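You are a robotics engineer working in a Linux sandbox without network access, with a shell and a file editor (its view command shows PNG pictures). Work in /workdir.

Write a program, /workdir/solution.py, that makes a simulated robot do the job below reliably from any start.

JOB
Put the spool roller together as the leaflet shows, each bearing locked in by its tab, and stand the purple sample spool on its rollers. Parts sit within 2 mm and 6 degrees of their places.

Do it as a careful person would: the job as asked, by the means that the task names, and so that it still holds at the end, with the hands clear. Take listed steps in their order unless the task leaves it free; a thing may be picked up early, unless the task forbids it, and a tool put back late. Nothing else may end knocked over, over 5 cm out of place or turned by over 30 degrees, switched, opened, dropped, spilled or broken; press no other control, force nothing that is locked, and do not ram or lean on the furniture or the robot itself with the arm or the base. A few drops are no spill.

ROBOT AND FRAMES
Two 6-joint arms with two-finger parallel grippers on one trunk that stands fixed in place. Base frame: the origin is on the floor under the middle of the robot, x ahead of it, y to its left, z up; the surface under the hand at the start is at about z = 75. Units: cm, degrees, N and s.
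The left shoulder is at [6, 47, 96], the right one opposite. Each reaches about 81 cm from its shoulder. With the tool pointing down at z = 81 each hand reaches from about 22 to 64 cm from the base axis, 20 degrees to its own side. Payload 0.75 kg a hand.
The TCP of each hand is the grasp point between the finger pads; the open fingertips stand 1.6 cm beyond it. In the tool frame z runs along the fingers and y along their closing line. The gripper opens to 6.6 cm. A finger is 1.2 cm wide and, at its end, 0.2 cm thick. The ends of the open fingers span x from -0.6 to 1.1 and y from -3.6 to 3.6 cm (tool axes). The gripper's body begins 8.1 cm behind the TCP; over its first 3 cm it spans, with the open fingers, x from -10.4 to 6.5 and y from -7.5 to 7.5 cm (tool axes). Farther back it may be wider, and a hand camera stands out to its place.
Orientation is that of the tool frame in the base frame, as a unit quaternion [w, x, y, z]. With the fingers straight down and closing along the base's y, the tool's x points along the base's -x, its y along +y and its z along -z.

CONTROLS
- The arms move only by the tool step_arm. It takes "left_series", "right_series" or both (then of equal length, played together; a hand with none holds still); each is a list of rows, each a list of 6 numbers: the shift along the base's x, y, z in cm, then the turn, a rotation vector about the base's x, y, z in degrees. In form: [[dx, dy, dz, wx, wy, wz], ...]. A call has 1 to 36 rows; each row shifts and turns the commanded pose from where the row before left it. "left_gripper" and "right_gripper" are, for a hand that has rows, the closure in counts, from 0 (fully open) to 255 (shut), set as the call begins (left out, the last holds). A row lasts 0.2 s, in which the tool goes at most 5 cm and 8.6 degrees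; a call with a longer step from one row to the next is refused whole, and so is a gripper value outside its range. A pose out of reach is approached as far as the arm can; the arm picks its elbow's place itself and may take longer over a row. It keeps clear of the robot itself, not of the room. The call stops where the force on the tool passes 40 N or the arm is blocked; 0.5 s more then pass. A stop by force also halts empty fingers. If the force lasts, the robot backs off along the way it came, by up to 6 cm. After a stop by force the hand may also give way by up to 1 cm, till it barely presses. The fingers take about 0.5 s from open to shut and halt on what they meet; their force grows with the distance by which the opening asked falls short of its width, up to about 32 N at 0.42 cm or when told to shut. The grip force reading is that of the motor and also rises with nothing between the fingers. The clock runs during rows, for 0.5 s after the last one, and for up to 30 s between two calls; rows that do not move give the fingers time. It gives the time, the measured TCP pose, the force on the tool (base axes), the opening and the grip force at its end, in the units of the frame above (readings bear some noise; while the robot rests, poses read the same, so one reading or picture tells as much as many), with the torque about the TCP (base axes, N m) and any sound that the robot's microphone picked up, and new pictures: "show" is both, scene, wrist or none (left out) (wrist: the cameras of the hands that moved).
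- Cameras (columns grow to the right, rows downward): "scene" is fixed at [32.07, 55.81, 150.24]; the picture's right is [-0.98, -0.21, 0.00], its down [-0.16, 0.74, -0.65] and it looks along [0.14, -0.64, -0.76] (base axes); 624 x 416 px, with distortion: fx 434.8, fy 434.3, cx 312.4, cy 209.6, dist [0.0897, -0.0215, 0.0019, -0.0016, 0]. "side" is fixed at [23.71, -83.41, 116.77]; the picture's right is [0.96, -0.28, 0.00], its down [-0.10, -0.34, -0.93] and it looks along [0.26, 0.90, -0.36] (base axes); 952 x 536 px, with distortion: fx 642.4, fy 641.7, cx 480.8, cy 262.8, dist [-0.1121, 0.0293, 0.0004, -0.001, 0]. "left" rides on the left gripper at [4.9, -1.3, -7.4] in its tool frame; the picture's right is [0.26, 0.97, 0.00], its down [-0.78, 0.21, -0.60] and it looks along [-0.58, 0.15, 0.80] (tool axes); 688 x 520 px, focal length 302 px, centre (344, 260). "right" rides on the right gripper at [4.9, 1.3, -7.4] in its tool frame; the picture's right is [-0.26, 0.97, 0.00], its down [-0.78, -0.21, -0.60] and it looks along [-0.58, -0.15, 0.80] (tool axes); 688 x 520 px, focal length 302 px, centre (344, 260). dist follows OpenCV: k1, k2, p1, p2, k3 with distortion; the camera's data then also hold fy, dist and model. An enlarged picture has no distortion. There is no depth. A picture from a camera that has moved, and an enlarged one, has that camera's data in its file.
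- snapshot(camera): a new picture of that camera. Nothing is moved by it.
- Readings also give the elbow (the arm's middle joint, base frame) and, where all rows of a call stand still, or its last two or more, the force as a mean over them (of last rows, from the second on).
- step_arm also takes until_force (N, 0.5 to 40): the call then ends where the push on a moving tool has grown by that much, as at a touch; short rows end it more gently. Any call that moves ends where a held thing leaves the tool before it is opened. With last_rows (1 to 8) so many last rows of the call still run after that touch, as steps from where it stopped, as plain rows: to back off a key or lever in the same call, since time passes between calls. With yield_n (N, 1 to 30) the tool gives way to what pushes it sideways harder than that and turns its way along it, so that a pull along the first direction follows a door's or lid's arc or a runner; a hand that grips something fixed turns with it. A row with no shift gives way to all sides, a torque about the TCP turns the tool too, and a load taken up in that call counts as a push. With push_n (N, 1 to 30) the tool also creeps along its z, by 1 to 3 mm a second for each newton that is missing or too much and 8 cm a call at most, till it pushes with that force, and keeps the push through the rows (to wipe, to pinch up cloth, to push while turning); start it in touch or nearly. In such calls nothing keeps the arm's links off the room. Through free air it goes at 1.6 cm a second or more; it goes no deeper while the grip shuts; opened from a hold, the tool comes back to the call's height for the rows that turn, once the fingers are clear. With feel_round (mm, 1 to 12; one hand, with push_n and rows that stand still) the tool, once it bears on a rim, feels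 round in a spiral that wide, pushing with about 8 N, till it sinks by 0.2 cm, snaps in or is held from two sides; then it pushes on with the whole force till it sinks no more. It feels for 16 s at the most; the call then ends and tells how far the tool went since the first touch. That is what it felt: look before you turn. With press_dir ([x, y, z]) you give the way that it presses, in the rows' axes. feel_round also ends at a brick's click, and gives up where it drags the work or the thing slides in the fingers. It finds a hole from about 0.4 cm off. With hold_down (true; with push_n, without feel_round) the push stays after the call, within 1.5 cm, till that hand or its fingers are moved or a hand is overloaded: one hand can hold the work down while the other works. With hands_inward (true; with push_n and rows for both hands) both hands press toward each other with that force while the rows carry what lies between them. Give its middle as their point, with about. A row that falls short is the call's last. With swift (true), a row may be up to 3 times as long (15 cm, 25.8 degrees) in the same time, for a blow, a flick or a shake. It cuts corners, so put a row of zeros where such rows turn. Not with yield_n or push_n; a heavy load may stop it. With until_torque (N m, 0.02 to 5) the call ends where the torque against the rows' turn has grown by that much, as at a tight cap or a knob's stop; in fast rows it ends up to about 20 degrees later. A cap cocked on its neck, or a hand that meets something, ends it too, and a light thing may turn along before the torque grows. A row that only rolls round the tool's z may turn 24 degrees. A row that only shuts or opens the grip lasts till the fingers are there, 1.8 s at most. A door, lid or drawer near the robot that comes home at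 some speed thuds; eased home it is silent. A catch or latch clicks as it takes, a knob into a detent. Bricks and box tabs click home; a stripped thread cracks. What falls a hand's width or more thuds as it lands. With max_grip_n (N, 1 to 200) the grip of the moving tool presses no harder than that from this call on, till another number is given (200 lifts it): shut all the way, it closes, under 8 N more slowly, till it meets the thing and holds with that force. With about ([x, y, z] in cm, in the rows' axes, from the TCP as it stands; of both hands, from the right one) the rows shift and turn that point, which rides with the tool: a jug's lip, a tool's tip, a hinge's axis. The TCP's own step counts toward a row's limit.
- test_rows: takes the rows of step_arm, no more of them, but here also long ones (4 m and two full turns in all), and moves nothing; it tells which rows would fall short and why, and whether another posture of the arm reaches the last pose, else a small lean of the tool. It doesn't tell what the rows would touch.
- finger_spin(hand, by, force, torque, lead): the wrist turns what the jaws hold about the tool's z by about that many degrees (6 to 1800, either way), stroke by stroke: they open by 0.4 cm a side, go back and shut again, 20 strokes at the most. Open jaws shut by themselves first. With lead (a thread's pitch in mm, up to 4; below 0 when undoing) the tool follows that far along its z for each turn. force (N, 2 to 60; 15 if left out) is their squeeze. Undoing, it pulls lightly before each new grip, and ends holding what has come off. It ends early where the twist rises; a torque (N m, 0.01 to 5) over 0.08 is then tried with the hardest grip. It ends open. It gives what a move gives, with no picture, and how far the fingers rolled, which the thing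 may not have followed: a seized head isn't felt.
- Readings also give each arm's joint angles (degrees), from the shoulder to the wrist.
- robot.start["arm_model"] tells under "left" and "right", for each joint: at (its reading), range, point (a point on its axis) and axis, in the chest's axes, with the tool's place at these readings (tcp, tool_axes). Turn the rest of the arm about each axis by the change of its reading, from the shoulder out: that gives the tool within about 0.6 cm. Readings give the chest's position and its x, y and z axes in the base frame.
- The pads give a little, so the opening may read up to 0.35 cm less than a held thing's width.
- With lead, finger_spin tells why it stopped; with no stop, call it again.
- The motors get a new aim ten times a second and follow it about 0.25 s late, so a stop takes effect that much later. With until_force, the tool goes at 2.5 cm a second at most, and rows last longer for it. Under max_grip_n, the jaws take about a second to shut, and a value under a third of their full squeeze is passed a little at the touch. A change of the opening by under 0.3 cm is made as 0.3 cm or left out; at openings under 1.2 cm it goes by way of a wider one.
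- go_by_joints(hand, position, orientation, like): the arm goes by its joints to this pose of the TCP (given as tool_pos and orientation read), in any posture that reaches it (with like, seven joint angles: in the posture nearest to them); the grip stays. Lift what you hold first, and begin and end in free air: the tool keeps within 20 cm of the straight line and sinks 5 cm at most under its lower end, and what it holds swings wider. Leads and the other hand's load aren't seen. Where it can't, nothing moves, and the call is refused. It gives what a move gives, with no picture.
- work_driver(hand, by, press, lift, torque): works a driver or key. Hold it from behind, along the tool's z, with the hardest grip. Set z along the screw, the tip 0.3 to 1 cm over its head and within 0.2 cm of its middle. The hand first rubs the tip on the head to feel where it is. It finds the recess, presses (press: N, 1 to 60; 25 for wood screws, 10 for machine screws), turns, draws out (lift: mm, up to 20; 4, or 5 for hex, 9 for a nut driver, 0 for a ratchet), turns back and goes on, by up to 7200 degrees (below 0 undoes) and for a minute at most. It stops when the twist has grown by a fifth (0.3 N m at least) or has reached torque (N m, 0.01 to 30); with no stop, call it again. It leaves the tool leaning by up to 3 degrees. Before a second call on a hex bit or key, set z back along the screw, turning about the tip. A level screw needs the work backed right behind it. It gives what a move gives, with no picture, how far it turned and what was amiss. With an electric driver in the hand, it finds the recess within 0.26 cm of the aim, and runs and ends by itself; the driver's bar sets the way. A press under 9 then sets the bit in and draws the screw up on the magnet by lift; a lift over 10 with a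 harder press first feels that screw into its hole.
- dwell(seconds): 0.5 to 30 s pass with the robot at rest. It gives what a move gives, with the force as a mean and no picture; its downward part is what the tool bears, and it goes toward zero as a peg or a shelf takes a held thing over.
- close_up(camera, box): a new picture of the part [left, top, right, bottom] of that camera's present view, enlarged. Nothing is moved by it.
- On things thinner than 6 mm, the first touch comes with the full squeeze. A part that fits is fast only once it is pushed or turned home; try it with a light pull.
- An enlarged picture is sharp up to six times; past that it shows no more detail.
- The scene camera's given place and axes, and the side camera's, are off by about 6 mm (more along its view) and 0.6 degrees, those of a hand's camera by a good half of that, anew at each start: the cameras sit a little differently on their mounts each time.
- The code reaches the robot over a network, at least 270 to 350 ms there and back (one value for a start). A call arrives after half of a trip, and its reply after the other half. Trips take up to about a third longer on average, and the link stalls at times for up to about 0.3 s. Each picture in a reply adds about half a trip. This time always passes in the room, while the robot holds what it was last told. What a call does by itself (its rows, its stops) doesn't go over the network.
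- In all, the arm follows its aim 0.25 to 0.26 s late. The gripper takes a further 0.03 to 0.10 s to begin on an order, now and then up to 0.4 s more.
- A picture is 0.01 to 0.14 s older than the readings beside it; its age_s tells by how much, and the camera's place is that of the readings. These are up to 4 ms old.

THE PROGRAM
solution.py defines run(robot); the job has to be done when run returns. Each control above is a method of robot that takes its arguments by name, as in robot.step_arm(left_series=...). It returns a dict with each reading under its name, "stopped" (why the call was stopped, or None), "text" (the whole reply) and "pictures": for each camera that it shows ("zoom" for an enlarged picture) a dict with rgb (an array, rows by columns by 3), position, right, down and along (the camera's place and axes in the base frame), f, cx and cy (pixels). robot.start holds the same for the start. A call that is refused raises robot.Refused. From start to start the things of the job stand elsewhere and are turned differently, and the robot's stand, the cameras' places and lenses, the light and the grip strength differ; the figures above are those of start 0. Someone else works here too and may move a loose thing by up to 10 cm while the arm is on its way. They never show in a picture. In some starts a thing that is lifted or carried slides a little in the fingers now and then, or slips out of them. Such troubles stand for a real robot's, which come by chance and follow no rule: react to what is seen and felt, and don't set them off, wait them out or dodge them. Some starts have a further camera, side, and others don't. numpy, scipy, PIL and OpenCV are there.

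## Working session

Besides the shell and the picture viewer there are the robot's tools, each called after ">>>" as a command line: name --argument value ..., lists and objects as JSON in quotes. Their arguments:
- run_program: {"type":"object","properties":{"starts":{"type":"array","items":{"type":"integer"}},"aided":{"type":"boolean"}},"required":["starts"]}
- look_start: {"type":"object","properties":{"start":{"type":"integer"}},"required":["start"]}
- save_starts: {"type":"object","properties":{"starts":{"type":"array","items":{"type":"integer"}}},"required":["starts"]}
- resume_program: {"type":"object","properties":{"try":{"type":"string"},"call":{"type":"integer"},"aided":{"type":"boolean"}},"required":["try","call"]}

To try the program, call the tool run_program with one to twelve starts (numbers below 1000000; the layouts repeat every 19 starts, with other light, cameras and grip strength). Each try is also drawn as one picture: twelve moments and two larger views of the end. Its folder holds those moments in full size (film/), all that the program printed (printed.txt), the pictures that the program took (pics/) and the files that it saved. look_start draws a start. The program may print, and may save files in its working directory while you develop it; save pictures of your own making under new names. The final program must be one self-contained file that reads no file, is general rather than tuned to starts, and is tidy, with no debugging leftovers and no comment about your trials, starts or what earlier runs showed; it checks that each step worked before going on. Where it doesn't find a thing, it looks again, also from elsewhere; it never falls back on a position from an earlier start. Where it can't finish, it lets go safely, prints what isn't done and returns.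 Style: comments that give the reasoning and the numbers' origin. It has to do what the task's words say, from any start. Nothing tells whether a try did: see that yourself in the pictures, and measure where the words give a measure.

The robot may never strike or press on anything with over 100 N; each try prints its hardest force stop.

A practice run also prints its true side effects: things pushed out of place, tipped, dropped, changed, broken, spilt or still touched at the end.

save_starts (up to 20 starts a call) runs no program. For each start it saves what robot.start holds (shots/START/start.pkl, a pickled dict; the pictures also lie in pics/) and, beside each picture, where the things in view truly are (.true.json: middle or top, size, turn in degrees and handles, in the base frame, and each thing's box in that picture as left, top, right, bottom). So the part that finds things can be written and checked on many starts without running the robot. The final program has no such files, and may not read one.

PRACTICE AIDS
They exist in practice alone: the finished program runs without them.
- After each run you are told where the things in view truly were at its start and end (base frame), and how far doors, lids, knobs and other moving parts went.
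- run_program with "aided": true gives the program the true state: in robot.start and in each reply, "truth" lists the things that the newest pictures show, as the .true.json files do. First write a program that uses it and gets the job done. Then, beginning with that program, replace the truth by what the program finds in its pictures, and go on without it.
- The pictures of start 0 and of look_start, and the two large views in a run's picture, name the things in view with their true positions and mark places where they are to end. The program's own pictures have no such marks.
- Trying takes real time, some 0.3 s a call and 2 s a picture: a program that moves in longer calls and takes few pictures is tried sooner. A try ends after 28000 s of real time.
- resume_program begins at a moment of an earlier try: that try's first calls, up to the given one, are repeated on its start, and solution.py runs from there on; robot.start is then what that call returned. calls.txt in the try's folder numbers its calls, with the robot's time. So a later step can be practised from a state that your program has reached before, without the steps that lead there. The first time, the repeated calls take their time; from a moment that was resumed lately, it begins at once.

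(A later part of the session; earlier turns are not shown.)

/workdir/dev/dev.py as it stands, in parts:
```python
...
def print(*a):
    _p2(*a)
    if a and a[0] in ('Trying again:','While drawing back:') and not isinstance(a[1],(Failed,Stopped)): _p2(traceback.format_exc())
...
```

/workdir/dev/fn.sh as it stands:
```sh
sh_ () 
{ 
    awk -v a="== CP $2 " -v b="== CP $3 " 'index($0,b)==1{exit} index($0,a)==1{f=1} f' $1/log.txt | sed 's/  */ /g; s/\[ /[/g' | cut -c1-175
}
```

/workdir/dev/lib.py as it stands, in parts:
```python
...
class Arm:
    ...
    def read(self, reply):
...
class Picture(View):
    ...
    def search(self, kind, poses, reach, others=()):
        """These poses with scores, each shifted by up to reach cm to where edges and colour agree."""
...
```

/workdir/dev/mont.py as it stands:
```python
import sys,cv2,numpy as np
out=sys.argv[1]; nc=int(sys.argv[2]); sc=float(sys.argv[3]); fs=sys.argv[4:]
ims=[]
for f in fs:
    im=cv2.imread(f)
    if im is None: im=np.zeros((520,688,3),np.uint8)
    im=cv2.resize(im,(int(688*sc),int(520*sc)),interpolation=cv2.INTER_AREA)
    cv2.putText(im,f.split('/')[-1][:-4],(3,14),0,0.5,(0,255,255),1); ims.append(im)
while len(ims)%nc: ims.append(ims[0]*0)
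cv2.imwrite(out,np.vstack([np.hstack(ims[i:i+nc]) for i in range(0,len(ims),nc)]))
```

View /workdir/runs/042_start152/film.png

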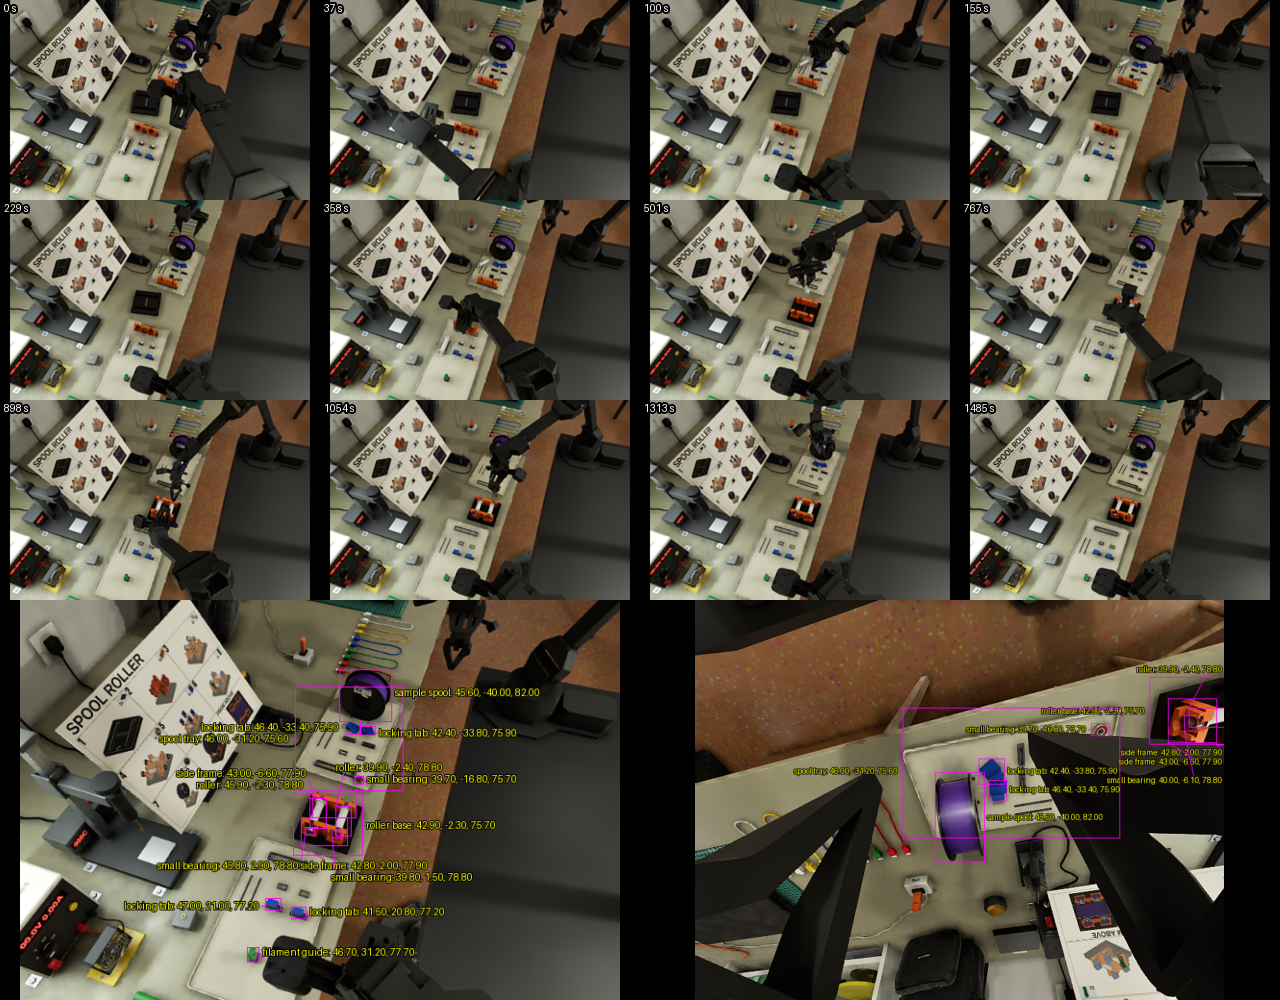

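```bash
cd /workdir/runs/042_start152; python3 ../../dev/mont.py /tmp/m.png 4 0.5 p060* p061* p062* p063* p072* p074* p079* p080* p108* p109* p113* p121* p126* p132* p146* p147* | tail -1; ls p060* p108*
```

```text
p060_hold.jpg
p108_rec_bearing_y.jpg
```

View /tmp/m.png

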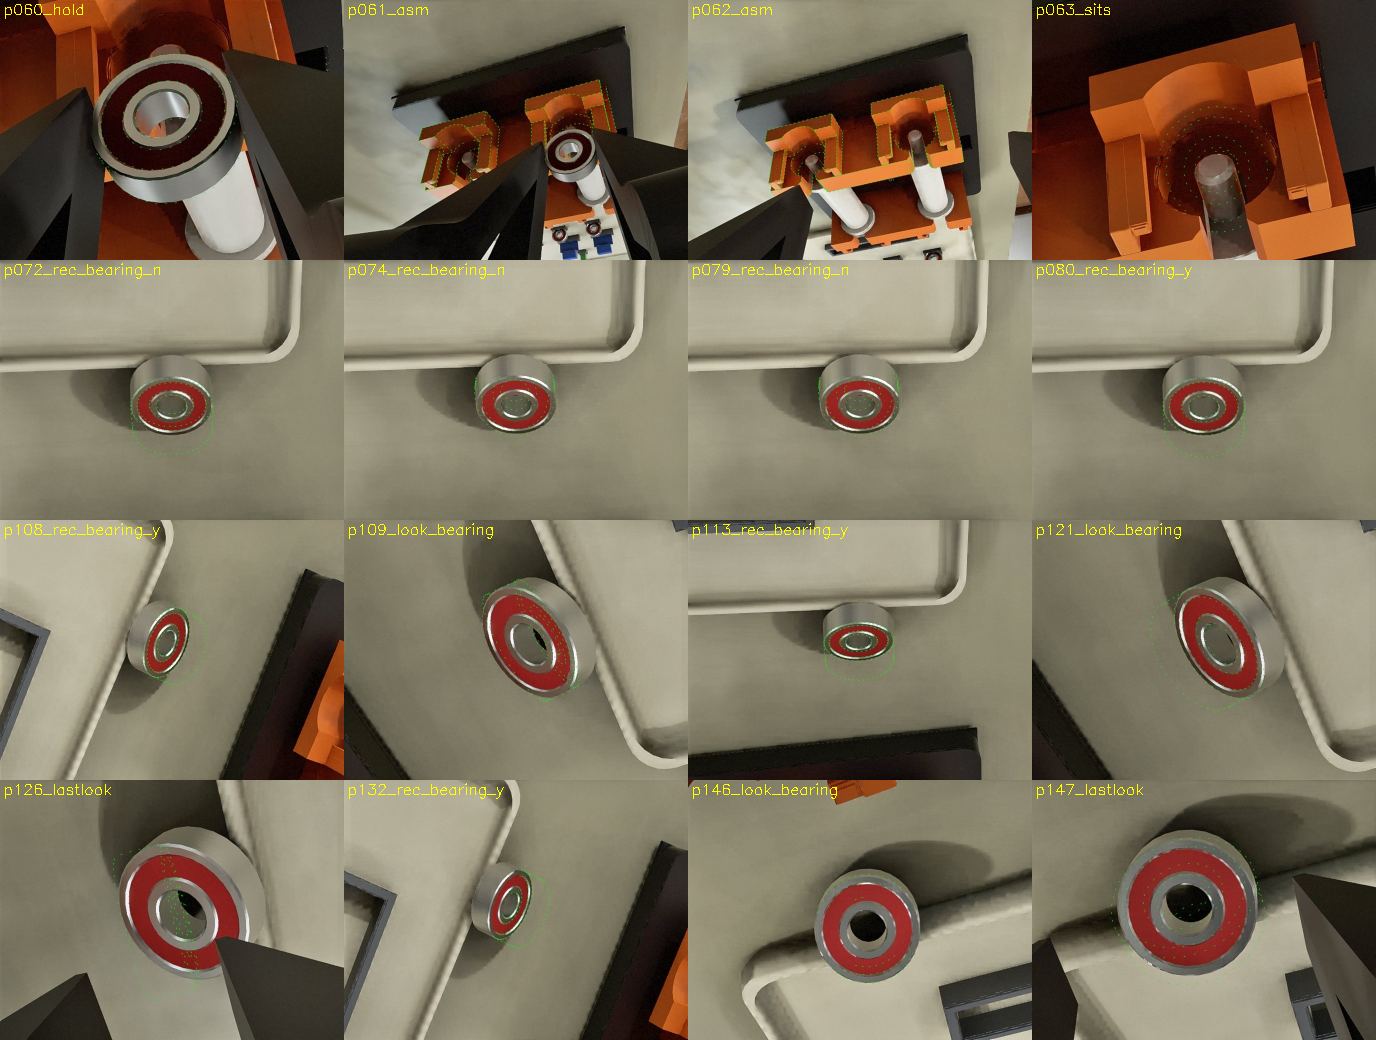

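```bash
cd /workdir/dev; cat src/70_cell.py
```

```text
# ------------------------------------------------------------------------------ Looking and finding

class Failed(Exception):
    """A step did not work."""


class Bench:
    """Both arms and what is known of the things on the bench: moving, looking and finding."""

    def __init__(self, robot):
        self.robot = robot
        self.arms = self.left, self.right = Arm(robot, 'left'), Arm(robot, 'right')
        self.things, self.trays, self.walls = [], [], [(TRUNK, np.eye(4))]

    def all(self, kind):
        return [thing for thing in self.things if thing.kind is kind]

    def other(self, arm):
        return self.right if arm is self.left else self.left

    def bodies(self, *without):
        """All obstacles as (shape, pose), but for these things and those in the hands."""
        skip = [*without] + [arm.held for arm in self.arms]
        fixtures = [(shape, tray @ T) for tray, members in zip(self.trays, FIXTURES) for shape, T in members]
        return [(t.shape, t.T) for t in self.things if t not in skip] + fixtures + self.walls

    def floor(self, point, kind):
        """The height of what lies under such a part at a point: the base, a tray, or else the bench."""
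        if kind is not BASE and any(np.abs(carry(inv(base.T), point)[:2]).max() < 6.5 for base in self.all(BASE)):
            return TABLE + BASE_TOP
        inside = [np.abs(carry(inv(tray), point)[:2] - (0, TRAY_Y)) < (10, 16.5) for tray in self.trays]
        return TRAY_FLOOR if not self.trays or np.all(inside, axis=1).any() else TABLE

    def front(self):
        """The trays' near edge; the bench ends 2 cm before it."""
        return min([tray[0, 3] for tray in self.trays] or [23]) - 10.2

    def travel(self, arm, goal, alone=True):
        """Go up, across by the joints and down to goal, no higher than clearance needs; an empty hand opens."""
        other = self.other(arm)
        # Hands that are 45 cm apart can't meet with their bodies or forearms.
        if alone and norm(other.tool[:2, 3] - goal[:2, 3]) < 45:
            self.park(other)
        start, others = arm.tool, self.bodies() + other.body(other.tool, other.gap)
        gap, ways = arm.gap if arm.held else OPEN, []
        for height in min(start[2, 3], goal[2, 3]) + np.array([0, 2, 4, 7, 10, 14, 19, 25]):
            high_start, high_goal = (shifted(T, UP * max(0, height - T[2, 3])) for T in (start, goal))
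            a, b = arm.joints_for(high_start), arm.joints_for(high_goal)
            n = math.ceil(max(np.abs(b - a).max() / 8, norm(high_goal[:3, 3] - high_start[:3, 3]) / 2, 1))
            path = arm.line(high_start) if high_start[2, 3] > start[2, 3] else []
            path += [a + (b - a) * (i + 1) / n for i in range(n)]
            path += arm.line(goal, high_goal) if high_goal[2, 3] > goal[2, 3] else []
            short = 0.0
            for T in map(arm.tool_at, path):
                # The arm trails its aim by a good centimetre at speed; near the ends it is slow.
                wanted = min(1.5, 0.3 * norm(T[:3, 3] - start[:3, 3]), 0.3 * norm(T[:3, 3] - goal[:3, 3]))
                short += wanted - clearance(arm.body(T, gap), others, wanted) if wanted > 0.1 else 0
            ways.append((short, path))
            if short < 0.01:
                break
        path = min(ways, key=lambda way: way[0])[1]
        # A row may be 5 cm long; a load goes more gently.
        arm.follow(path, 3.0 if arm.held else 4.0, rest=3, gap=None if arm.held else OPEN)

    def park(self, arm):
        """Take a hand to its own side, high over the bench and clear of all that the other one does."""
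        goal = pose(DOWN, (27, 36 * arm.side, 103))
        if norm(arm.tool[:3, 3] - goal[:3, 3]) > 3:
            self.travel(arm, goal, alone=False)

    def view(self, arm, target, way, distance):
        """Bring the camera to about that way and distance from target; gives False if the arm can't."""
        # The target is to show 6 cm beyond the TCP, where the fingers hide nothing.
        eye = arm.mount[:3, 3]
        line = unit(np.array([PAD_X, 0, 6.0]) - eye)
        poses = []
        for yaw, pitch, roll in itertools.product(range(-180, 180, 20), range(-30, 51, 10), (-25, 0, 25)):
            R = rot((0, 0, yaw)) @ rot((0, -pitch, 0)) @ rot((roll, 0, 0)) @ DOWN
            T = pose(R, target - R @ (eye + line * distance))
            off = angle(-R @ line, way)
            if off < 35 and T[2, 3] > TABLE + 10:
                poses.append((off + 0.1 * abs(roll) + 0.04 * np.abs(arm.joints_for(T) - arm.q).max(), T))
        others = self.bodies()
        for _, T in sorted(poses, key=lambda p: p[0]):
            if arm.room(T) > 2 and clearance(arm.body(T, OPEN), others, 3) >= 3:
                self.travel(arm, T)
                return True
        return False

    def blockers(self, arm, picture, *without):
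        """What may hide a thing from this arm's camera."""
        other = self.other(arm)
        return picture.fingers + self.bodies(*without) + other.body(other.tool, other.gap)

    def rested(self, kind, picture, fit, others):
        """A pose seen, made exact by the floor that the part rests on, unless it leans on something."""
        T, info, share = fit
        middle = carry(T, kind.shape.centre)
        resting = kind.settled(T, self.floor(middle, kind))
        fused, misfit = fuse(resting, spread([2, 2, 0.07, 1, 1, 20]), T, info)
        if misfit < 4:
            return fused
        # Distance is what a picture tells worst: try the pose on the floor that lies on the same sight line.
        low = carry(resting, kind.shape.centre)
        resting = shifted(resting, picture.on_level(picture.project(middle), low[2]) - low)
        fitted, _, fitting = picture.fit(kind.shape, resting, spread([0.3, 0.3, 0.003, 0.1, 0.1, 5]), others, 6, kind)
        as_good = (fitting > share - 0.08 and picture.shows(kind, fitted, fitting, others, 0.35)
                   and not kind.overlaps(fitted, others))
        return fitted if as_good or middle[2] < low[2] - 0.5 else T

    def look(self, arm, thing, reach, picture=None):
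        """Find a loose thing again within reach of where it was, from where the arm is."""
        kind = thing.kind
        picture = picture or arm.picture(thing.centre, kind.shape.radius + 0.3 + reach)
        others = self.blockers(arm, picture, thing)
        guesses = [about(thing.centre, (0, 0, yaw)) @ T for yaw in (0, -10, 10)
                   for T in (thing.T, kind.settled(thing.T, self.floor(thing.centre, kind)))]
        T, _, share = fit = picture.match(kind, guesses, reach, others)
        if not picture.shows(kind, T, share, others, 0.35):
            return False
        thing.T = self.rested(kind, picture, fit, others)
        return True

    def look_round(self, arm, thing):
        """Find a thing again, and its tray and neighbours, which the fingers have to pass."""
        picture = arm.picture(thing.centre, thing.shape.radius + 4)
        for i, (tray, members) in enumerate(zip(self.trays, FIXTURES)):
            # The trays are loose, and slip by up to 4 mm when a frame is drawn out of its holder.
            if norm(carry(tray, (0, TRAY_Y, 0)) - thing.centre) < 15:
                holders = joined(TAB, [member for member in members if member[0] is not TRAY])
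                others = picture.fingers + [(t.shape, t.T) for t in self.things]
                T, info, share = picture.match(holders, [tray], 0.8, others, 1)
                if share > 0.6:
                    self.trays[i] = level(fuse(tray, spread([0.4, 0.4, 0.05, 0.3, 0.3, 1]), T, info)[0], TRAY_FLOOR)
        for near in self.things:
            gap = norm(near.centre - thing.centre) - thing.shape.radius - near.shape.radius
            if near is not thing and near.seat is None and gap < 2:
                self.look(arm, near, 0.8, picture)
        return self.look(arm, thing, 1.2)

    def vantage(self, arm, T, shape, U, enough, *without):
        """T, or a pose beside it, from which the camera sees enough of a shape at U past fingers and load."""
        other, gap, seen = self.other(arm), arm.gap if arm.held else OPEN, []
        others = self.bodies() + other.body(other.tool, other.gap)
        for by in [(0, 0, 0)] + [(*p, r / 3) for r in (3, 6, 9) for p in polygon(0, r, 8)]:
            V = shifted(T, by)
            if not seen or (arm.room(V) > 0 and clearance(arm.body(V, gap), others, 0.7) >= 0.7):
                hiding = arm.fingers(V, gap) + arm.load(V) + self.bodies(*without)
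                seen.append((View(V @ arm.mount).in_view(shape, U, hiding), V))
                if seen[-1][0] > enough:
                    break
        return max(seen, key=lambda s: s[0])[1]

    def recognise(self, arm, kind, poses, reach):
        """Take an enlarged picture of a likely place, and note the part if it is there."""
        picture = arm.picture(carry(poses[0], kind.shape.centre), kind.shape.radius + reach)
        others = self.blockers(arm, picture)
        T, _, share = fit = picture.match(kind, poses, reach, others)
        if kind is BASE and share > 0.6:
            # Only the square hole tells the base's two ends apart.
            quarters = [T @ pose((0, 0, turn)) for turn in (0, 90, 180, 270)]
            T, _, share = fit = picture.best_fit(kind, quarters, [LOOSE], others)
        if not picture.shows(kind, T, share, others, 0.55 if kind is BEARING else 0.65):
            return None
        # The floor of the room can pass for a seal or a frame, but its colour does not end at the outline.
        spill = picture.spill(kind, T, others)
        if (kind is BEARING and spill > 0.28) or (kind is FRAME and spill > 0.2 and share < 0.85):
            return None
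        T = self.rested(kind, picture, fit, others) if self.trays else T
        # A part that lines up with a known one of its kind is that one, seen again.
        beyond = 2 * carry(T, kind.inside) - picture.camera[:3, 3]
        if (picture.hidden(beyond, [(t.shape, t.T) for t in self.all(kind)]).mean() > 0.35
                or kind.overlaps(T, [(t.shape, t.T) for t in self.things])):
            return None
        self.things.append(Thing(kind, T))
        return self.things[-1]

    def scan(self, arm, target, kinds, radius=13):
        """Look for the missing parts of these kinds in a picture round target."""
        picture = arm.picture(target, radius)
        hands = self.blockers(arm, picture, *self.things)
        # The trays are found by the frames, which stand upright in their holders till they are taken.
        rests = None if self.trays else 1
        for kind in self.missing(kinds):
            for pixel in picture.candidates(kind):
                floor = self.floor(picture.on_level(pixel, TABLE + BASE_TOP + kind.height / 2), kind)
                middle = picture.on_level(pixel, floor + kind.height / 2)
                # The floor of the room, in front of the bench, is reddish too.
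                if (not self.missing([kind]) or middle[0] < self.front() - 2 or norm((middle - target)[:2]) > radius
                        or picture.hidden(middle[None], [(t.shape, t.T) for t in self.things] + hands)[0]):
                    continue
                others = self.blockers(arm, picture)
                poses = kind.poses((*middle[:2], floor), 12, rests)
                T, _, share = picture.match(kind, poses, 0.6 * kind.shape.radius + 0.4, others)
                # A hint is enough here, as the enlarged picture decides.
                if (share > 0.55 and picture.in_view(kind.shape, T, others) > 0.3
                        and picture.coloured(kind, T, others) > (0.1 if kind.painted else 0.45)):
                    poses = kind.poses((*carry(T, kind.shape.centre)[:2], floor), 12, rests)
                    self.recognise(arm, kind, [T] + poses, 0.3 * kind.shape.radius + 0.5)

    def missing(self, kinds=PARTS):
        """Those of the kinds of which fewer parts are known than the leaflet lists."""
        return [kind for kind in kinds if len(self.all(kind)) < PARTS[kind]]

    def hunt(self, kinds, targets, radius=13, distance=30, rounds=4):
        """Look at these places, from a new side in each round, till no part of these kinds is missing."""
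        for turn, target in itertools.product(range(rounds), targets):
            if not self.missing(kinds):
                break
            for arm in sorted(self.arms, key=lambda arm: (bool(arm.held), norm(target - arm.shoulder))):
                if self.view(arm, target, arm.sight(target, (-45, 135, 10, 80)[turn], 25), distance):
                    self.scan(arm, target, kinds, radius)
                    break
        return not self.missing(kinds)

    def find_again(self, thing):
        """Hunt for a thing that is not where it was: there first, then in wider and wider rings."""
        self.things.remove(thing)
        middle, known = np.r_[thing.centre[:2], TABLE + 1], list(self.things)
        # A picture covers 13 cm round its target, and someone may have moved the thing by 10.
        for radius, count in ((0, 1), (9, 4), (20, 8)):
            targets = [np.maximum(middle + np.r_[p, 0], (self.front() + 4, -99, 0)) for p in polygon(0, radius, count)]
            if self.hunt([thing.kind], targets, rounds=2):
                found = min((t for t in self.things if t not in known), key=lambda t: norm(t.centre - middle))
                thing.T = found.T
                self.things[self.things.index(found)] = thing
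                return
        raise Failed(f'a {thing.kind.name} is not to be found')

    def calibrate(self):
        """Find the two frames, and from many views of them what each arm's readings are off by."""
        # Together these wide views cover all of the bench that the hands reach.
        places = ((42, 14), (42, -18), (50, 0), (34, 0), (42, 28), (42, -32))
        if not self.hunt([FRAME], [np.array([x, y, TABLE + 3.0]) for x, y in places], radius=22, distance=40):
            raise Failed('the two side frames are not to be found')
        frames = sorted(self.all(FRAME), key=lambda frame: -frame.centre[1])
        calibration, marks = Calibration(self.arms), {}
        # Views are (turn, tilt, distance). Eight with the hand turned and tilted in all ways fix an
        # arm's errors; two of the other arm's frame then put both arms into the same world.
        own = ((0, 30, 24), (50, 20, 19), (100, 40, 26), (75, 5, 22),
               (30, 50, 24), (-20, 10, 30), (-70, 25, 22), (-120, 10, 20))
        across = ((0, 35, 36), (-30, 40, 40))
        for arm, frame, views in ((self.left, frames[0], own), (self.right, frames[1], own),
                                  (self.right, frames[0], across), (self.left, frames[1], across)):
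            good = 0
            for turn, tilt, distance in views * 2:
                if good == len(views):
                    break
                if not self.view(arm, frame.centre, arm.sight(frame.centre, -turn, tilt), distance):
                    continue
                # Till two views are in, the hand's error of up to 6 degrees puts the frame 3 cm off.
                reach = 3.5 if good < 2 else 1.2
                picture = arm.picture(frame.centre, 5.3 + reach)
                turned = [about(frame.centre, (0, 0, yaw)) @ frame.T for yaw in (-10, -5, 0, 5, 10)]
                T, _, share = picture.match(FRAME, turned, reach, picture.fingers, 3)
                T, info, share = picture.fit(FRAME.shape, T, spread([1, 1, 1, 4, 4, 4]),
                                             picture.fingers + [(FRAME_HOLDER, T)], 5)
                if share < SURE:
                    before = frame.centre
                    self.find_again(frame)
                    # A frame that someone has moved is a new mark.
                    if norm(frame.centre - before) > (4 if good < 2 else 1):
                        marks.pop(frame, None)
                    continue
                if frame not in marks:
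                    marks[frame] = calibration.add_mark(FRAME.settled(T, TRAY_FLOOR))
                calibration.add_view(arm, marks[frame], picture.camera, T, info, spread([0.015] * 3 + [0.08] * 3))
                calibration.solve()
                for thing, mark in marks.items():
                    thing.T = calibration.marks[mark][0]
                good += 1
                if views is own and good in (6, 8):
                    self.view_fingers(arm, calibration, 3.0 if good == 6 else OPEN)
            if good < len(views) // 2:
                raise Failed(f'the {arm.name} camera has too few good views of a frame')
        self.trays = [level(frame.T, TRAY_FLOOR) for frame in frames]
        self.walls.append((CLUTTER, pose(at=(max(tray[0, 3] for tray in self.trays), 0, 0))))

    def view_fingers(self, arm, calibration, gap):
        """The fingertips in the picture tell where the camera sits on the hand."""
        if gap < OPEN:
            arm.grip(gap)
        picture = arm.picture(carry(arm.tool, (0.3, 0, 0.6)), max(2.4, 0.375 * gap + 1))
        T, info, share = picture.fit(fingertips_shape(arm.gap), arm.tool, spread([0.15] * 3 + [0.4] * 3), reach=12)
        if share > 0.8:
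            # So small a shape tells its place well, but hardly its turn.
            calibration.add_view(arm, None, picture.camera, T, info, spread([0.01, 0.01, 0.03, 0.4, 0.4, 0.4]))
            calibration.solve()

    def survey(self):
        """Find all parts that are missing: on the trays, and the base between them."""
        between = (self.trays[0][:3, 3] + self.trays[1][:3, 3]) / 2
        # Two pictures cover a tray. Only what is still missing then is sought from other sides, and farther off.
        for tray in self.trays[::-1]:
            self.hunt(PARTS, [carry(tray, (0, y, 1)) for y in (21, 9)], rounds=1)
        self.hunt([BASE], [between + (x, y, 1) for x, y in ((6, 0), (14, 0), (6, 7), (6, -7))], 18, 34)
        targets = [carry(tray, (0, y, 1)) for tray in self.trays[::-1] for y in (10, 22)]
        if not self.hunt(PARTS, targets):
            self.hunt(PARTS, [t + (x, 0, 0) for t in [between] + targets for x in (-9, 9)], rounds=2)
        if self.missing():
            raise Failed('not to be found: ' + ', '.join(kind.name for kind in self.missing()))
```

```bash
cd /workdir/runs; sed -n '286,298p' 042_start152/calls.txt | cut -c1-420; . ../dev/fn.sh; sh_ 042_start153 375 488 | grep -v recognise | cut -c1-150
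```

```text
286 646.6 s close_up
287 647.2 s close_up
288 649.3 s step_arm
289 651.1 s step_arm
290 652.9 s step_arm
291 654.9 s step_arm
292 656.8 s step_arm
293 659.0 s step_arm
294 661.6 s step_arm
295 663.4 s step_arm
296 663.7 s close_up
297 664.9 s close_up
298 668.1 s step_arm
== CP 375 build_in bearing t 795 cpu 81 pics 115
 take_aim 375 left q [36.52 20.16 105.25 31.82 41.66 -72.6 ] slack [-0.42 -0.52 0.18 0.4 0.02 -0.2 ] sag [-0.17 0. -0.05 0.31 0.01 -0.53]
 look bearing True [45.22 -16.63 76.48] [0.03 0.04 0.02 -0.01 -0. -0.57] sp 0.00 sh 0.85 vw 0.96 col 1.00 p077_look_bearing
 take 380 right bearing cost 4.7 w 2.20 gap 3.10 lean 25 [45.22 -16.63 76.48]
 last look 1.00 p078_lastlook
 shut 2.07
 took gap 2.07 miss [0. -0.09 0.03 -0.34 0. 0. ]
 hold 395 True [0.01 -0.05 -0. 0.38 0.38 0.41] raw [-0. -0.06 0.03 0.41 0.39 0.4 ] lean 25 sp 0.58 sh 0.79 vw 0.91 col 1.00 p079_hold
 assembly 396 right True [-0.08 0.03 -0.02 0.22 -0.06 0.18] z 74.99 whole 0.87 sp 0.07 sh 0.93 vw 0.64 col 0.83 p080_asm
 cradle 396
 glide 399 [-0.07 0.06 0.83 -0.38 0.12 -0.06] F [-2.4 -3.4 0.4]
 lean 402 [0.08 0.09 0.1 -0.31 0.07 0.13] F [0.1 1.2 1.6]
 assembly 407 right True [0.02 0.04 0.02 0.02 0.09 0.06] z 75.00 whole 0.89 sp 0.03 sh 0.96 vw 0.82 col 0.96 p081_asm
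 sits 408 right bearing False [0. -1.15 -0.01 40. -0.06 -0.16] out 1.45 sp 0.56 sh 0.53 vw 0.68 col 0.88 p082_sits
 assembly 410 right True [0.02 -0.03 -0.01 -0. -0.09 -0.09] z 75.00 whole 0.89 sp 0.00 sh 0.95 vw 0.84 col 0.98 p083_asm
 sits 411 right bearing False [-0.01 -0.63 -0.01 -19.97 0.54 21.99] out 1.45 sp 0.81 sh 0.51 vw 0.68 col 1.00 p084_sits
 assembly 413 right True [-0. 0.01 0. -0.23 -0.16 -0.14] z 75.00 whole 0.85 sp 0.03 sh 0.94 vw 0.87 col 0.76 p085_asm
 sits 414 right bearing False [0.11 -1.02 0.01 24.99 -0.09 -0.4 ] out 1.45 sp 0.74 sh 0.48 vw 0.60 col 0.91 p086_sits
 assembly 416 right True [0.07 0. 0. 0.31 -0.1 -0.26] z 75.00 whole 0.87 sp 0.07 sh 0.93 vw 0.86 col 0.92 p087_asm
 sits 417 right bearing False [0.15 -0.95 0.03 10.01 0. -24.93] out 1.45 sp 0.79 sh 0.46 vw 0.66 col 0.89 p088_sits
 look bearing False [38.06 0.33 78.76] [0. 0. 0. 0. 0. 0.] sp 0.00 sh 0.67 vw 0.09 col 0.00 p089_look_bearing
 FIND AGAIN bearing [38.06 0.33 78.76]
 scan left [38.46 0.33 76. ] t 908 cpu 99 []
Trying again: the bearing does not sit right
 recover 426 [(6.59, array([-26.44, -20.85, -15.5 , -18.24, 20.33, -80.66]))]
== CP 426 build_in bearing t 908 cpu 99 pics 134
 take_aim 426 left q [37.83 45.65 42.17 25.58 98.92 -17.13] slack [0.16 1.57 -2.08 0.2 0.68 0.27] sag [0.02 0.33 -0.59 0.01 0.29 0.08]
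 look bearing True [37.93 -4.23 75.34] [0.01 0.03 -0.01 -0.06 0.01 -0.01] sp 0.00 sh 0.87 vw 1.00 col 1.00 p094_look_bearing
 take 431 right bearing cost 6.2 w 2.20 gap 3.10 lean 0 [37.93 -4.23 75.34]
 last look 1.00 p095_lastlook
 shut 2.07
 took gap 2.07 miss [0. -0.05 0.06 -0.22 0. 0. ]
 put_down 438 bearing [40.12 -12.13 75.75]
 hold 440 True [0.01 -0.05 0.07 0.45 -1.3 -0.14] raw [-0.02 -0.06 0.11 0.46 -1.32 -0.16] lean 0 sp 0.00 sh 0.84 vw 0.91 col 1.00 p096_hold
 look bearing True [40.33 -12.13 75.74] [0.19 -0.12 0.04 -0.13 0.13 -9.83] sp 0.00 sh 0.89 vw 0.80 col 1.00 p097_look_bearing
 look bearing True [40.17 -12.14 75.73] [-0.16 -0.01 -0.01 -0.38 0.37 10. ] sp 0.00 sh 0.96 vw 0.83 col 1.00 p098_look_bearing
 take 450 right bearing cost 12.7 w 2.20 gap 3.10 lean 45 [40.17 -12.14 75.73]
 last look 1.00 p099_lastlook
 shut 2.07
 took gap 2.07 miss [0.03 0. -0. 0.01 -0. 0.13]
 hold 463 True [-0.05 -0.04 0.06 -0.49 0.85 0.76] raw [-0.08 -0.06 0.12 -0.47 0.84 0.79] lean 45 sp 0.61 sh 0.65 vw 0.63 col 1.00 p100_hold
 assembly 464 right True [0.01 0.06 -0.01 -0.45 0.41 0.36] z 74.99 whole 0.82 sp 0.05 sh 0.95 vw 0.73 col 0.98 p101_asm
 cradle 464
 glide 467 [-0.19 0.03 0.59 0.15 0.1 -0.27] F [-2.8 -4.1 2.1]
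 lean 471 [-0.08 -0.04 0.28 -0.34 0.34 0.16] F [0.4 -0.4 2.2]
 lean 472 [-0.03 0.12 0.04 0.22 0.17 0.14] F [-2.3 -1. 2.3]
 glide 473 [-0.02 0.1 0.36 0.42 -0.24 -0.05] F [-0.4 -0.5 -2.6]
 lean 476 [-0.03 -0.03 0.14 -0.03 0. -0.05] F [-2.8 -2.8 1.8]
 lean 477 [0.11 0.13 -0.13 0.37 0.18 0.13] F [-0.9 -1.3 2.8]
 glide 478 [0.02 -0.09 0.59 0.09 -0.1 0.33] F [0.5 0.5 -2.6]
 lean 481 [-0.01 -0.16 0.43 -0.04 0.03 0.02] F [-0.2 0.1 2.3]
 lean 482 [0.05 -0.09 -0.03 0.01 0.02 0.2 ] F [-1.4 0. 1.1]
 assembly 487 right True [0.04 -0.05 -0. -0.08 0.05 0.07] z 74.99 whole 0.87 sp 0.02 sh 0.94 vw 0.89 col 0.93 p102_asm
 sits 488 right bearing True [-0.01 -0.05 -0.06 -0.38 0. -0.45] out 1.42 sp 0.78 sh 0.79 vw 0.91 col 1.00 p103_sits
```

```bash
cd /workdir/dev; cat src/50_kinds.py; grep -n "def match" -A62 src/40_vision.py
```

```text
# --------------------------------------------------------------------------- Parts and their grasps

class Kind:
    """A kind of part: its shape, its colour and the ways in which it can rest on a floor.

    Each of rests is a turn from upright, and the heading after which it looks the same. detail is
    the pixels a centimetre that a search needs to tell its edges apart. least_colour is how much
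    of a patch of its size has its colour at the least.
    """

    def __init__(self, name, shape, rests, colour, detail, spots=None, least_colour=0.3):
        self.name, self.shape, self.colour, self.detail = name, shape, colour, detail
        self.least_colour, self.height = least_colour, shape.high[2] - shape.low[2]
        # The colour shows at spots on the surface or, if the part is all of that colour, throughout.
        grid = np.random.default_rng(0).uniform(shape.low, shape.high, (1000, 3))
        self.inside = grid[shape.distance(grid) < -0.05][:60]
        self.painted = spots is not None
        self.spots = spots if self.painted else self.inside
        self.rests = []
        for turn, period in rests:
            points = carry(pose(turn), shape.skin)
            self.rests.append((pose(turn, -np.r_[(rot(turn) @ shape.centre)[:2], points[:, 2].min()]), period))

    def settled(self, T, floor):
        """The pose nearest to T in which the part rests on that floor."""
        up = T[:3, :3] @ min((rest[2, :3] for rest, _ in self.rests), key=lambda up: angle(up, T[2, :3]))
        T = about(carry(T, self.shape.centre), unit(np.cross(up, UP)) * angle(up, UP)) @ T
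        return shifted(T, UP * (floor - carry(T, self.shape.points)[:, 2].min()))

    def overlaps(self, T, bodies):
        """Whether the part at T would share much of its room with one of the bodies."""
        return any(np.mean(shape.distance(carry(inv(U) @ T, self.inside)) < 0) > 0.3 for shape, U in bodies)

    def poses(self, place, step=12, rests=None):
        """The part at a place on a floor, at every step of heading, in so many of its ways to rest."""
        return [pose((0, 0, yaw), place) @ rest
                for rest, period in self.rests[:rests] for yaw in np.arange(0, period, step)]


FRAME = Kind('frame', frame_shape(), [((0, 0, 0), 360), ((90, 0, 0), 360), ((-90, 0, 0), 360)], ORANGE, 7)
ROLLER = Kind('roller', roller_shape(), [((0, 0, 0), 180)], 'white', 9)
# Only the narrow seals of a bearing are red, and only the filament of the spool is purple.
BEARING = Kind('bearing', bearing_shape(), [((0, 0, 0), 180), ((90, 0, 0), 1)], 'red', 18,
               np.vstack([lift('y', polygon(0, 0.76, 16), y) for y in (-0.36, 0.36)]), 0.04)
SPOOL = Kind('spool', spool_shape(), [((0, 0, 0), 180), ((90, 0, 0), 1)], PURPLE, 5,
             np.vstack([lift('y', polygon(0, 5.75, 24), y) for y in (-1.4, 0, 1.4)]))
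# A tab lies on its head and the end of its blade, the guide on its ring and its foot; hence the odd angles.
TAB = Kind('tab', tab_shape(), [((79.3, 0, 0), 360), ((0, 0, 0), 180), ((180, 0, 0), 180)], BLUE, 12)
GUIDE = Kind('guide', guide_shape(), [((0, 0, 0), 180), ((0, 90, 0), 360), ((84, 0, 0), 360)], GREEN, 12)
BASE = Kind('base', base_shape(), [((0, 0, 0), 360)], 'black', 6)
# The leaflet's list, with what is easiest to recognise first: known parts explain what hides the rest.
PARTS = {FRAME: 2, SPOOL: 1, BASE: 1, TAB: 4, GUIDE: 1, ROLLER: 2, BEARING: 4}

# What is fixed on the two trays, as obstacles: (shape, x, y), from the holder of the tray's frame and with
# y toward its middle. Both have rails for a roller and holders for two bearings and two tabs, in mirror
# image; the left one has the guide's holder besides, the right one the spool's rails.
FRAME_HOLDER = holder_shape(5.25, 0.6, 0.3, 0.8)
TRAY, TRAY_Y = tray_shape(), 13.02
ON_BOTH = [(FRAME_HOLDER, 0, 0), (TRAY, 0, TRAY_Y), (rails_shape(0.85, 1.25, 3.5, 0.25), 6.2, 9.02),
           *[(holder_shape(0.8, 0.37, 0.3, 0.35), x, 6.02) for x in (0, -5)],
           *[(holder_shape(1.53, 0.18, 0.3, 0.8), x, 10.82) for x in (0, -5.5)]]
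FIXTURES = [[(shape, pose(at=(x * side, y, 0))) for shape, x, y in ON_BOTH + [own]]
            for side, own in ((1, (holder_shape(0.57, 0.68, 0.28, 0.67), 0, 21.02)),
                              (-1, (rails_shape(2.35, 2.85, 3.0, 0.5), 0, 21.82)))]


def grasp_pose(point, closing, ahead, depth):
    """The tool's pose with the middle of its pads on point and its tips depth beyond that."""
    R = np.array([np.cross(closing, ahead), closing, ahead]).T
    return pose(R, point - R @ (PAD_X, 0, 1.6 - depth))


# The tool's pose in the part's axes, the part's width there, the fingers' gap on the way in, and a cost.
# Costs only rank choices; 1 is about as bad as leaning the hand by 30 degrees.
Grasp = collections.namedtuple('Grasp', 'pose width gap cost')


def fan(point, closing, width, depth, leans, cost=0.0, slacks=(0.9, 0.5), ahead=-UP, flipped=0.0):
    """Grasps on one pair of faces that lean about the closing line, the camera on either side.

    The fingers open wider than the part by one of slacks; a narrow one is for tight places.
    """
    return [Grasp(grasp_pose(np.array(point), m * closing, rot(closing * lean) @ ahead, depth), width, width + slack,
                  cost + 1.5 * i + flipped * (m < 0))
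            for lean in leans for m in (1, -1) for i, slack in enumerate(slacks)]


# Points and widths come from the shapes; depths keep the tips off the floor and off what the part goes into.
GRASPS = {
    # The base is twice as wide as the fingers open, so they go into its slots and take the rib between.
    BASE: (fan((0, 0, 1.0), Y, 6.06, 0.3, (0, -15, 15), 0, [0.54])
           + fan((0, 0, 1.15), Y, 6.06, 0.25, (-30, 30, -42, 42), 0, [0.54])),
    # By the plate between the rails; over plate and a rail; or, if it lies flat, by the end beyond a slot.
    FRAME: (fan((0, 0, 4.4), Y, 1.13, 0.55, [0], 0, [1.2]) + fan((0, 0, 4.75), Y, 1.13, 0.45, (-12, 12), 0.5, [1.2])
            + [g for x in (-1.45, 1.45) for g in fan((x, 0.31, 4.5), Y, 1.76, 0.6, (-35, -20, 20, 35), 1.5, [1.2])]
            + [g for x in (-4.3, 4.3) for g in fan((x, 0, 4.7), X, 1.78, 0.35, (-45, 45), 6, [0.4])]),
    ROLLER: fan((0, 0, 0), X, 1.8, 0.45, (0, 12, 24, 36)),
    # By the outer half of the rim and from outside, so that the fingers clear the rails; the rest is for relays.
    BEARING: (fan((0, 0.5, 0), X, 2.2, 0.35, (-25, -32), flipped=5) + fan((0, 0.4, 0), X, 2.2, 0.25, (-45, -55), 2)
              + fan((0, 0, 0.5), Y, 0.7, 0.3, [0], 1) + fan((0, 0.15, 0), X, 2.2, 0.3, (-90, -75), 3)),
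    # By the head's ends or its faces; one that lies in a tight place also by the head's top and ledge, or by the blade.
    TAB: (fan((0, 0, 3.1), X, 2.2, 0.35, (0, 15)) + fan((0, 0, 3.25), X, 2.2, 0.25, (30, 40, 50, 60))
          + fan((0, 0, 3.35), X, 2.2, 0.25, (75, 90, 105)) + fan((0, 0, 3.35), X, 2.2, 0.25, [116], 1, [0.9])
          + fan((0, 0, 3.0), Y, 1.2, 0.4, (0, 15, 30), 0.3)
          + [g for lean in (-35, -20, 0, 20, 35)
             for g in fan((0.3 * np.sign(lean), 0.17 + 0.5 * abs(math.sin(lean * RAD)), 3.0),
                          UP, 1.2, 0, [lean], 2, [1.0], -Y)]
          + fan((0, 0, 1.8), X, 3.0, 0.2, (-15, 15), 3, ahead=-Y)
          + fan((0, 0, 1.8), X, 3.0, 0.05, (-30, 30, -45, 45), 3, ahead=-Y)),
    # By the ring's faces or its rim.
    GUIDE: fan((0, 0, 3.75), X, 1.0, 0.6, (0, 15, 30, 45)) + fan((0, 0, 3.6), Y, 2.0, 0.35, (0, 15, 30, 45), 1),
    # Across both flanges near the top, so that it hangs.
    SPOOL: fan((0, 0, 5.4), Y, 5.0, 0.9, (0, 15, 30, 42), 0, [1.6]),
}
# The turns that leave a part as it is; each grasp may be taken under any of them.
FLIPS = [np.eye(4), pose((0, 0, 180))]
SPINS = [pose((0, spin, 0)) @ flip for spin in range(-180, 180, 12) for flip in FLIPS]
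TURNS = {BASE: FLIPS[:1], FRAME: FLIPS[:1], ROLLER: SPINS, BEARING: SPINS, TAB: FLIPS, GUIDE: FLIPS, SPOOL: FLIPS}


class Thing:
    """A part at pose T. Once it is built in, seat is its pose on the base. tried are the tool poses that took it."""

    def __init__(self, kind, T):
        self.kind, self.shape, self.T, self.seat = kind, kind.shape, T, None
        self.tried = []

    @property
    def centre(self):
        return carry(self.T, self.shape.centre)


def joined(kind, members):
    """Several (shape, pose) as a kind of their own, to be sought by the colour of kind."""
    group = copy.copy(kind)
    group.shape = Group(members)
    group.spots = np.vstack([np.zeros((0, 3))] + [carry(T, kind.spots) for shape, T in members if shape is kind.shape])
    return group


263:    def match(self, kind, poses, reach, others, tries=4):
264-        """Search round these poses and fit the best few."""
265-        found = [T for _, T in self.search(kind, poses, reach, self.fingers)[:tries]]
266-        return self.best_fit(kind, found + poses[:1], (RESTING, LOOSE), others)
267-
268-    def shows(self, kind, T, share, others, view):
269-        """Whether a fit is to be believed: by its edges, its colour and how much of the part is in view."""
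270-        coloured, spill = self.coloured(kind, T, others), self.spill(kind, T, others)
271-        # Steel and the guide's glossy ring mirror what is round them and so lack some edges;
272-        # a colour that ends just at the outline makes up for that.
273-        clean = (kind in (BEARING, GUIDE) and coloured > 0.9
274-                 and (spill < 0.05 or (kind is BEARING and self.steely(T, others))))
275-        # Tabs and guide are so plain that a wrong pose can fit inside them; their colour then spills over.
276-        return (share >= SURE - 0.08 * clean and self.in_view(kind.shape, T, others) >= view
277-                and coloured >= (0.25 if kind.painted else 0.45) and (kind.colour not in (GREEN, BLUE) or spill < 0.2))
278-
279-
```

```bash
cd /workdir/runs; cat > /tmp/cr.py <<'EOF'
import glob,re,sys,numpy as np
num=lambda s: [float(x) for x in re.search(r'\[(.*?)\]',s).group(1).split()]
rows=[]
for d in sorted(sum((glob.glob('/workdir/runs/'+a+'*') for a in sys.argv[1:]),[])):
    L=open(d+'/log.txt').read().split('\n'); st=None
    for i,l in enumerate(L):
        if l.startswith('  hold'): H=num(l); lean=re.search(r'lean (\d+)',l).group(1)
        if l.startswith('  cradle'): st=dict(n=0,H=H,lean=lean,call=l.split()[1])
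        elif st and l.startswith('     lean'): st['r']=num(l); st['n']+=1
        elif st and l.startswith('Trying'): st=None
        elif st and l.startswith('  sits'):
            w=l.split(); s=num(l); rows.append((d[-12:],st['call'],w[2],w[4],st['n'],st['lean'],st['H'],st['r'],s)); st=None
for arm in('left','right'):
    R=[r for r in rows if r[2]==arm]; ok=[r for r in R if r[3]=='True']
    dy=np.array([r[8][1]-r[7][1] for r in ok]); y=np.array([r[8][1] for r in ok])
    print(arm,len(R),len(ok),'dy %.2f %.2f'%(dy.mean(),dy.std()),'y',np.round(np.percentile(y,[0,5,25,50,75,95,100]),2),'read y',np.round(np.percentile([r[7][1] for r in R],[0,25,50,75,100]),2),'read z',np.round(np.percentile([r[7][2] for r in R],[0,25,50,75,100]),2))
for r in rows:
    if r[3]!='True' or abs(r[8][1]-r[7][1])>0.2 or abs(r[8][3])>3 or abs(r[8][5])>5: print(*r)
EOF
python3 /tmp/cr.py 028 034 037 040 042
```

```text
left 111 111 dy 0.04 0.04 y [-0.14 -0.06  0.02  0.06  0.09  0.16  0.19] read y [-0.15 -0.    0.02  0.05  0.15] read z [-0.12 -0.05 -0.01  0.04  0.11]
right 121 117 dy 0.03 0.11 y [-0.24 -0.13 -0.04  0.06  0.13  0.23  0.32] read y [-0.12 -0.02  0.03  0.05  0.15] read z [-0.19 -0.04  0.01  0.04  0.1 ]
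028_start101 311 right True 2 25 [0.03, -0.04, 0.0, 0.3, 0.24, 0.57] [-0.0, 0.07, -0.06, 0.07, 0.25, -0.25] [0.01, 0.32, -0.05, -0.06, -0.0, 0.38]
028_start101 419 right True 2 24 [0.04, -0.05, 0.02, 0.31, 0.99, 0.38] [-0.06, -0.12, 0.02, 0.13, 0.27, -0.24] [0.01, 0.24, -0.05, 0.06, 0.0, 0.27]
028_start104 297 right False 1 24 [0.1, -0.04, 0.08, 0.23, 0.76, 0.47] [-0.04, 0.02, 0.01, -0.11, 0.12, -0.02] [0.03, -0.65, 0.17, 25.01, -0.35, -1.58]
028_start110 257 right False 2 25 [0.05, -0.03, 0.02, 0.2, 0.41, 0.59] [0.06, 0.08, -0.04, 0.23, -0.26, -0.19] [0.01, -0.92, 0.04, 25.0, -0.25, -1.15]
037_start124 275 right True 4 25 [0.06, 0.02, 0.03, 0.24, 0.32, 0.69] [0.09, -0.0, 0.05, -0.12, 0.33, 0.14] [0.01, 0.21, -0.01, -0.36, 0.0, -0.75]
037_start130 287 right True 4 25 [0.03, -0.05, 0.06, 0.17, 0.49, 0.81] [-0.09, -0.02, 0.05, 0.09, 0.28, -0.21] [-0.01, 0.23, -0.01, -0.02, 0.0, -1.18]
037_start130 394 right True 1 26 [0.05, -0.05, 0.05, 0.25, 0.79, 1.02] [0.05, 0.05, 0.01, -0.24, 0.06, 0.04] [0.0, 0.26, -0.07, 0.15, 0.0, -0.16]
040_start138 316 right True 4 25 [-0.07, 0.02, 0.04, 0.32, 0.36, 0.48] [0.04, -0.04, -0.01, 0.16, -0.08, 0.03] [-0.01, 0.18, -0.03, -0.39, 0.0, -0.21]
040_start142 373 right True 1 25 [0.04, -0.06, -0.01, 0.59, 0.9, 0.42] [-0.05, -0.01, 0.04, -0.19, -0.08, -0.28] [0.0, 0.22, -0.03, 0.13, 0.0, -0.23]
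042_start149 307 right True 1 25 [-0.06, 0.04, 0.04, -0.11, 0.35, -0.04] [-0.01, 0.08, -0.03, -0.07, -0.21, 0.02] [-0.02, -0.13, -0.01, -0.34, -0.0, -0.25]
042_start149 416 right True 1 25 [-0.1, 0.04, 0.02, 0.04, 0.38, 0.26] [0.04, -0.01, -0.04, 0.09, -0.03, 0.07] [-0.02, -0.24, -0.01, -0.29, 0.0, -0.28]
042_start152 287 right False 1 24 [0.05, -0.05, 0.01, 0.18, 0.35, 0.39] [-0.06, 0.08, 0.05, 0.24, 0.38, -0.06] [0.02, -1.12, -0.08, 39.99, -0.47, -1.3]
042_start153 396 right False 1 25 [0.01, -0.05, -0.0, 0.38, 0.38, 0.41] [0.08, 0.09, 0.1, -0.31, 0.07, 0.13] [0.0, -1.15, -0.01, 40.0, -0.06, -0.16]
```

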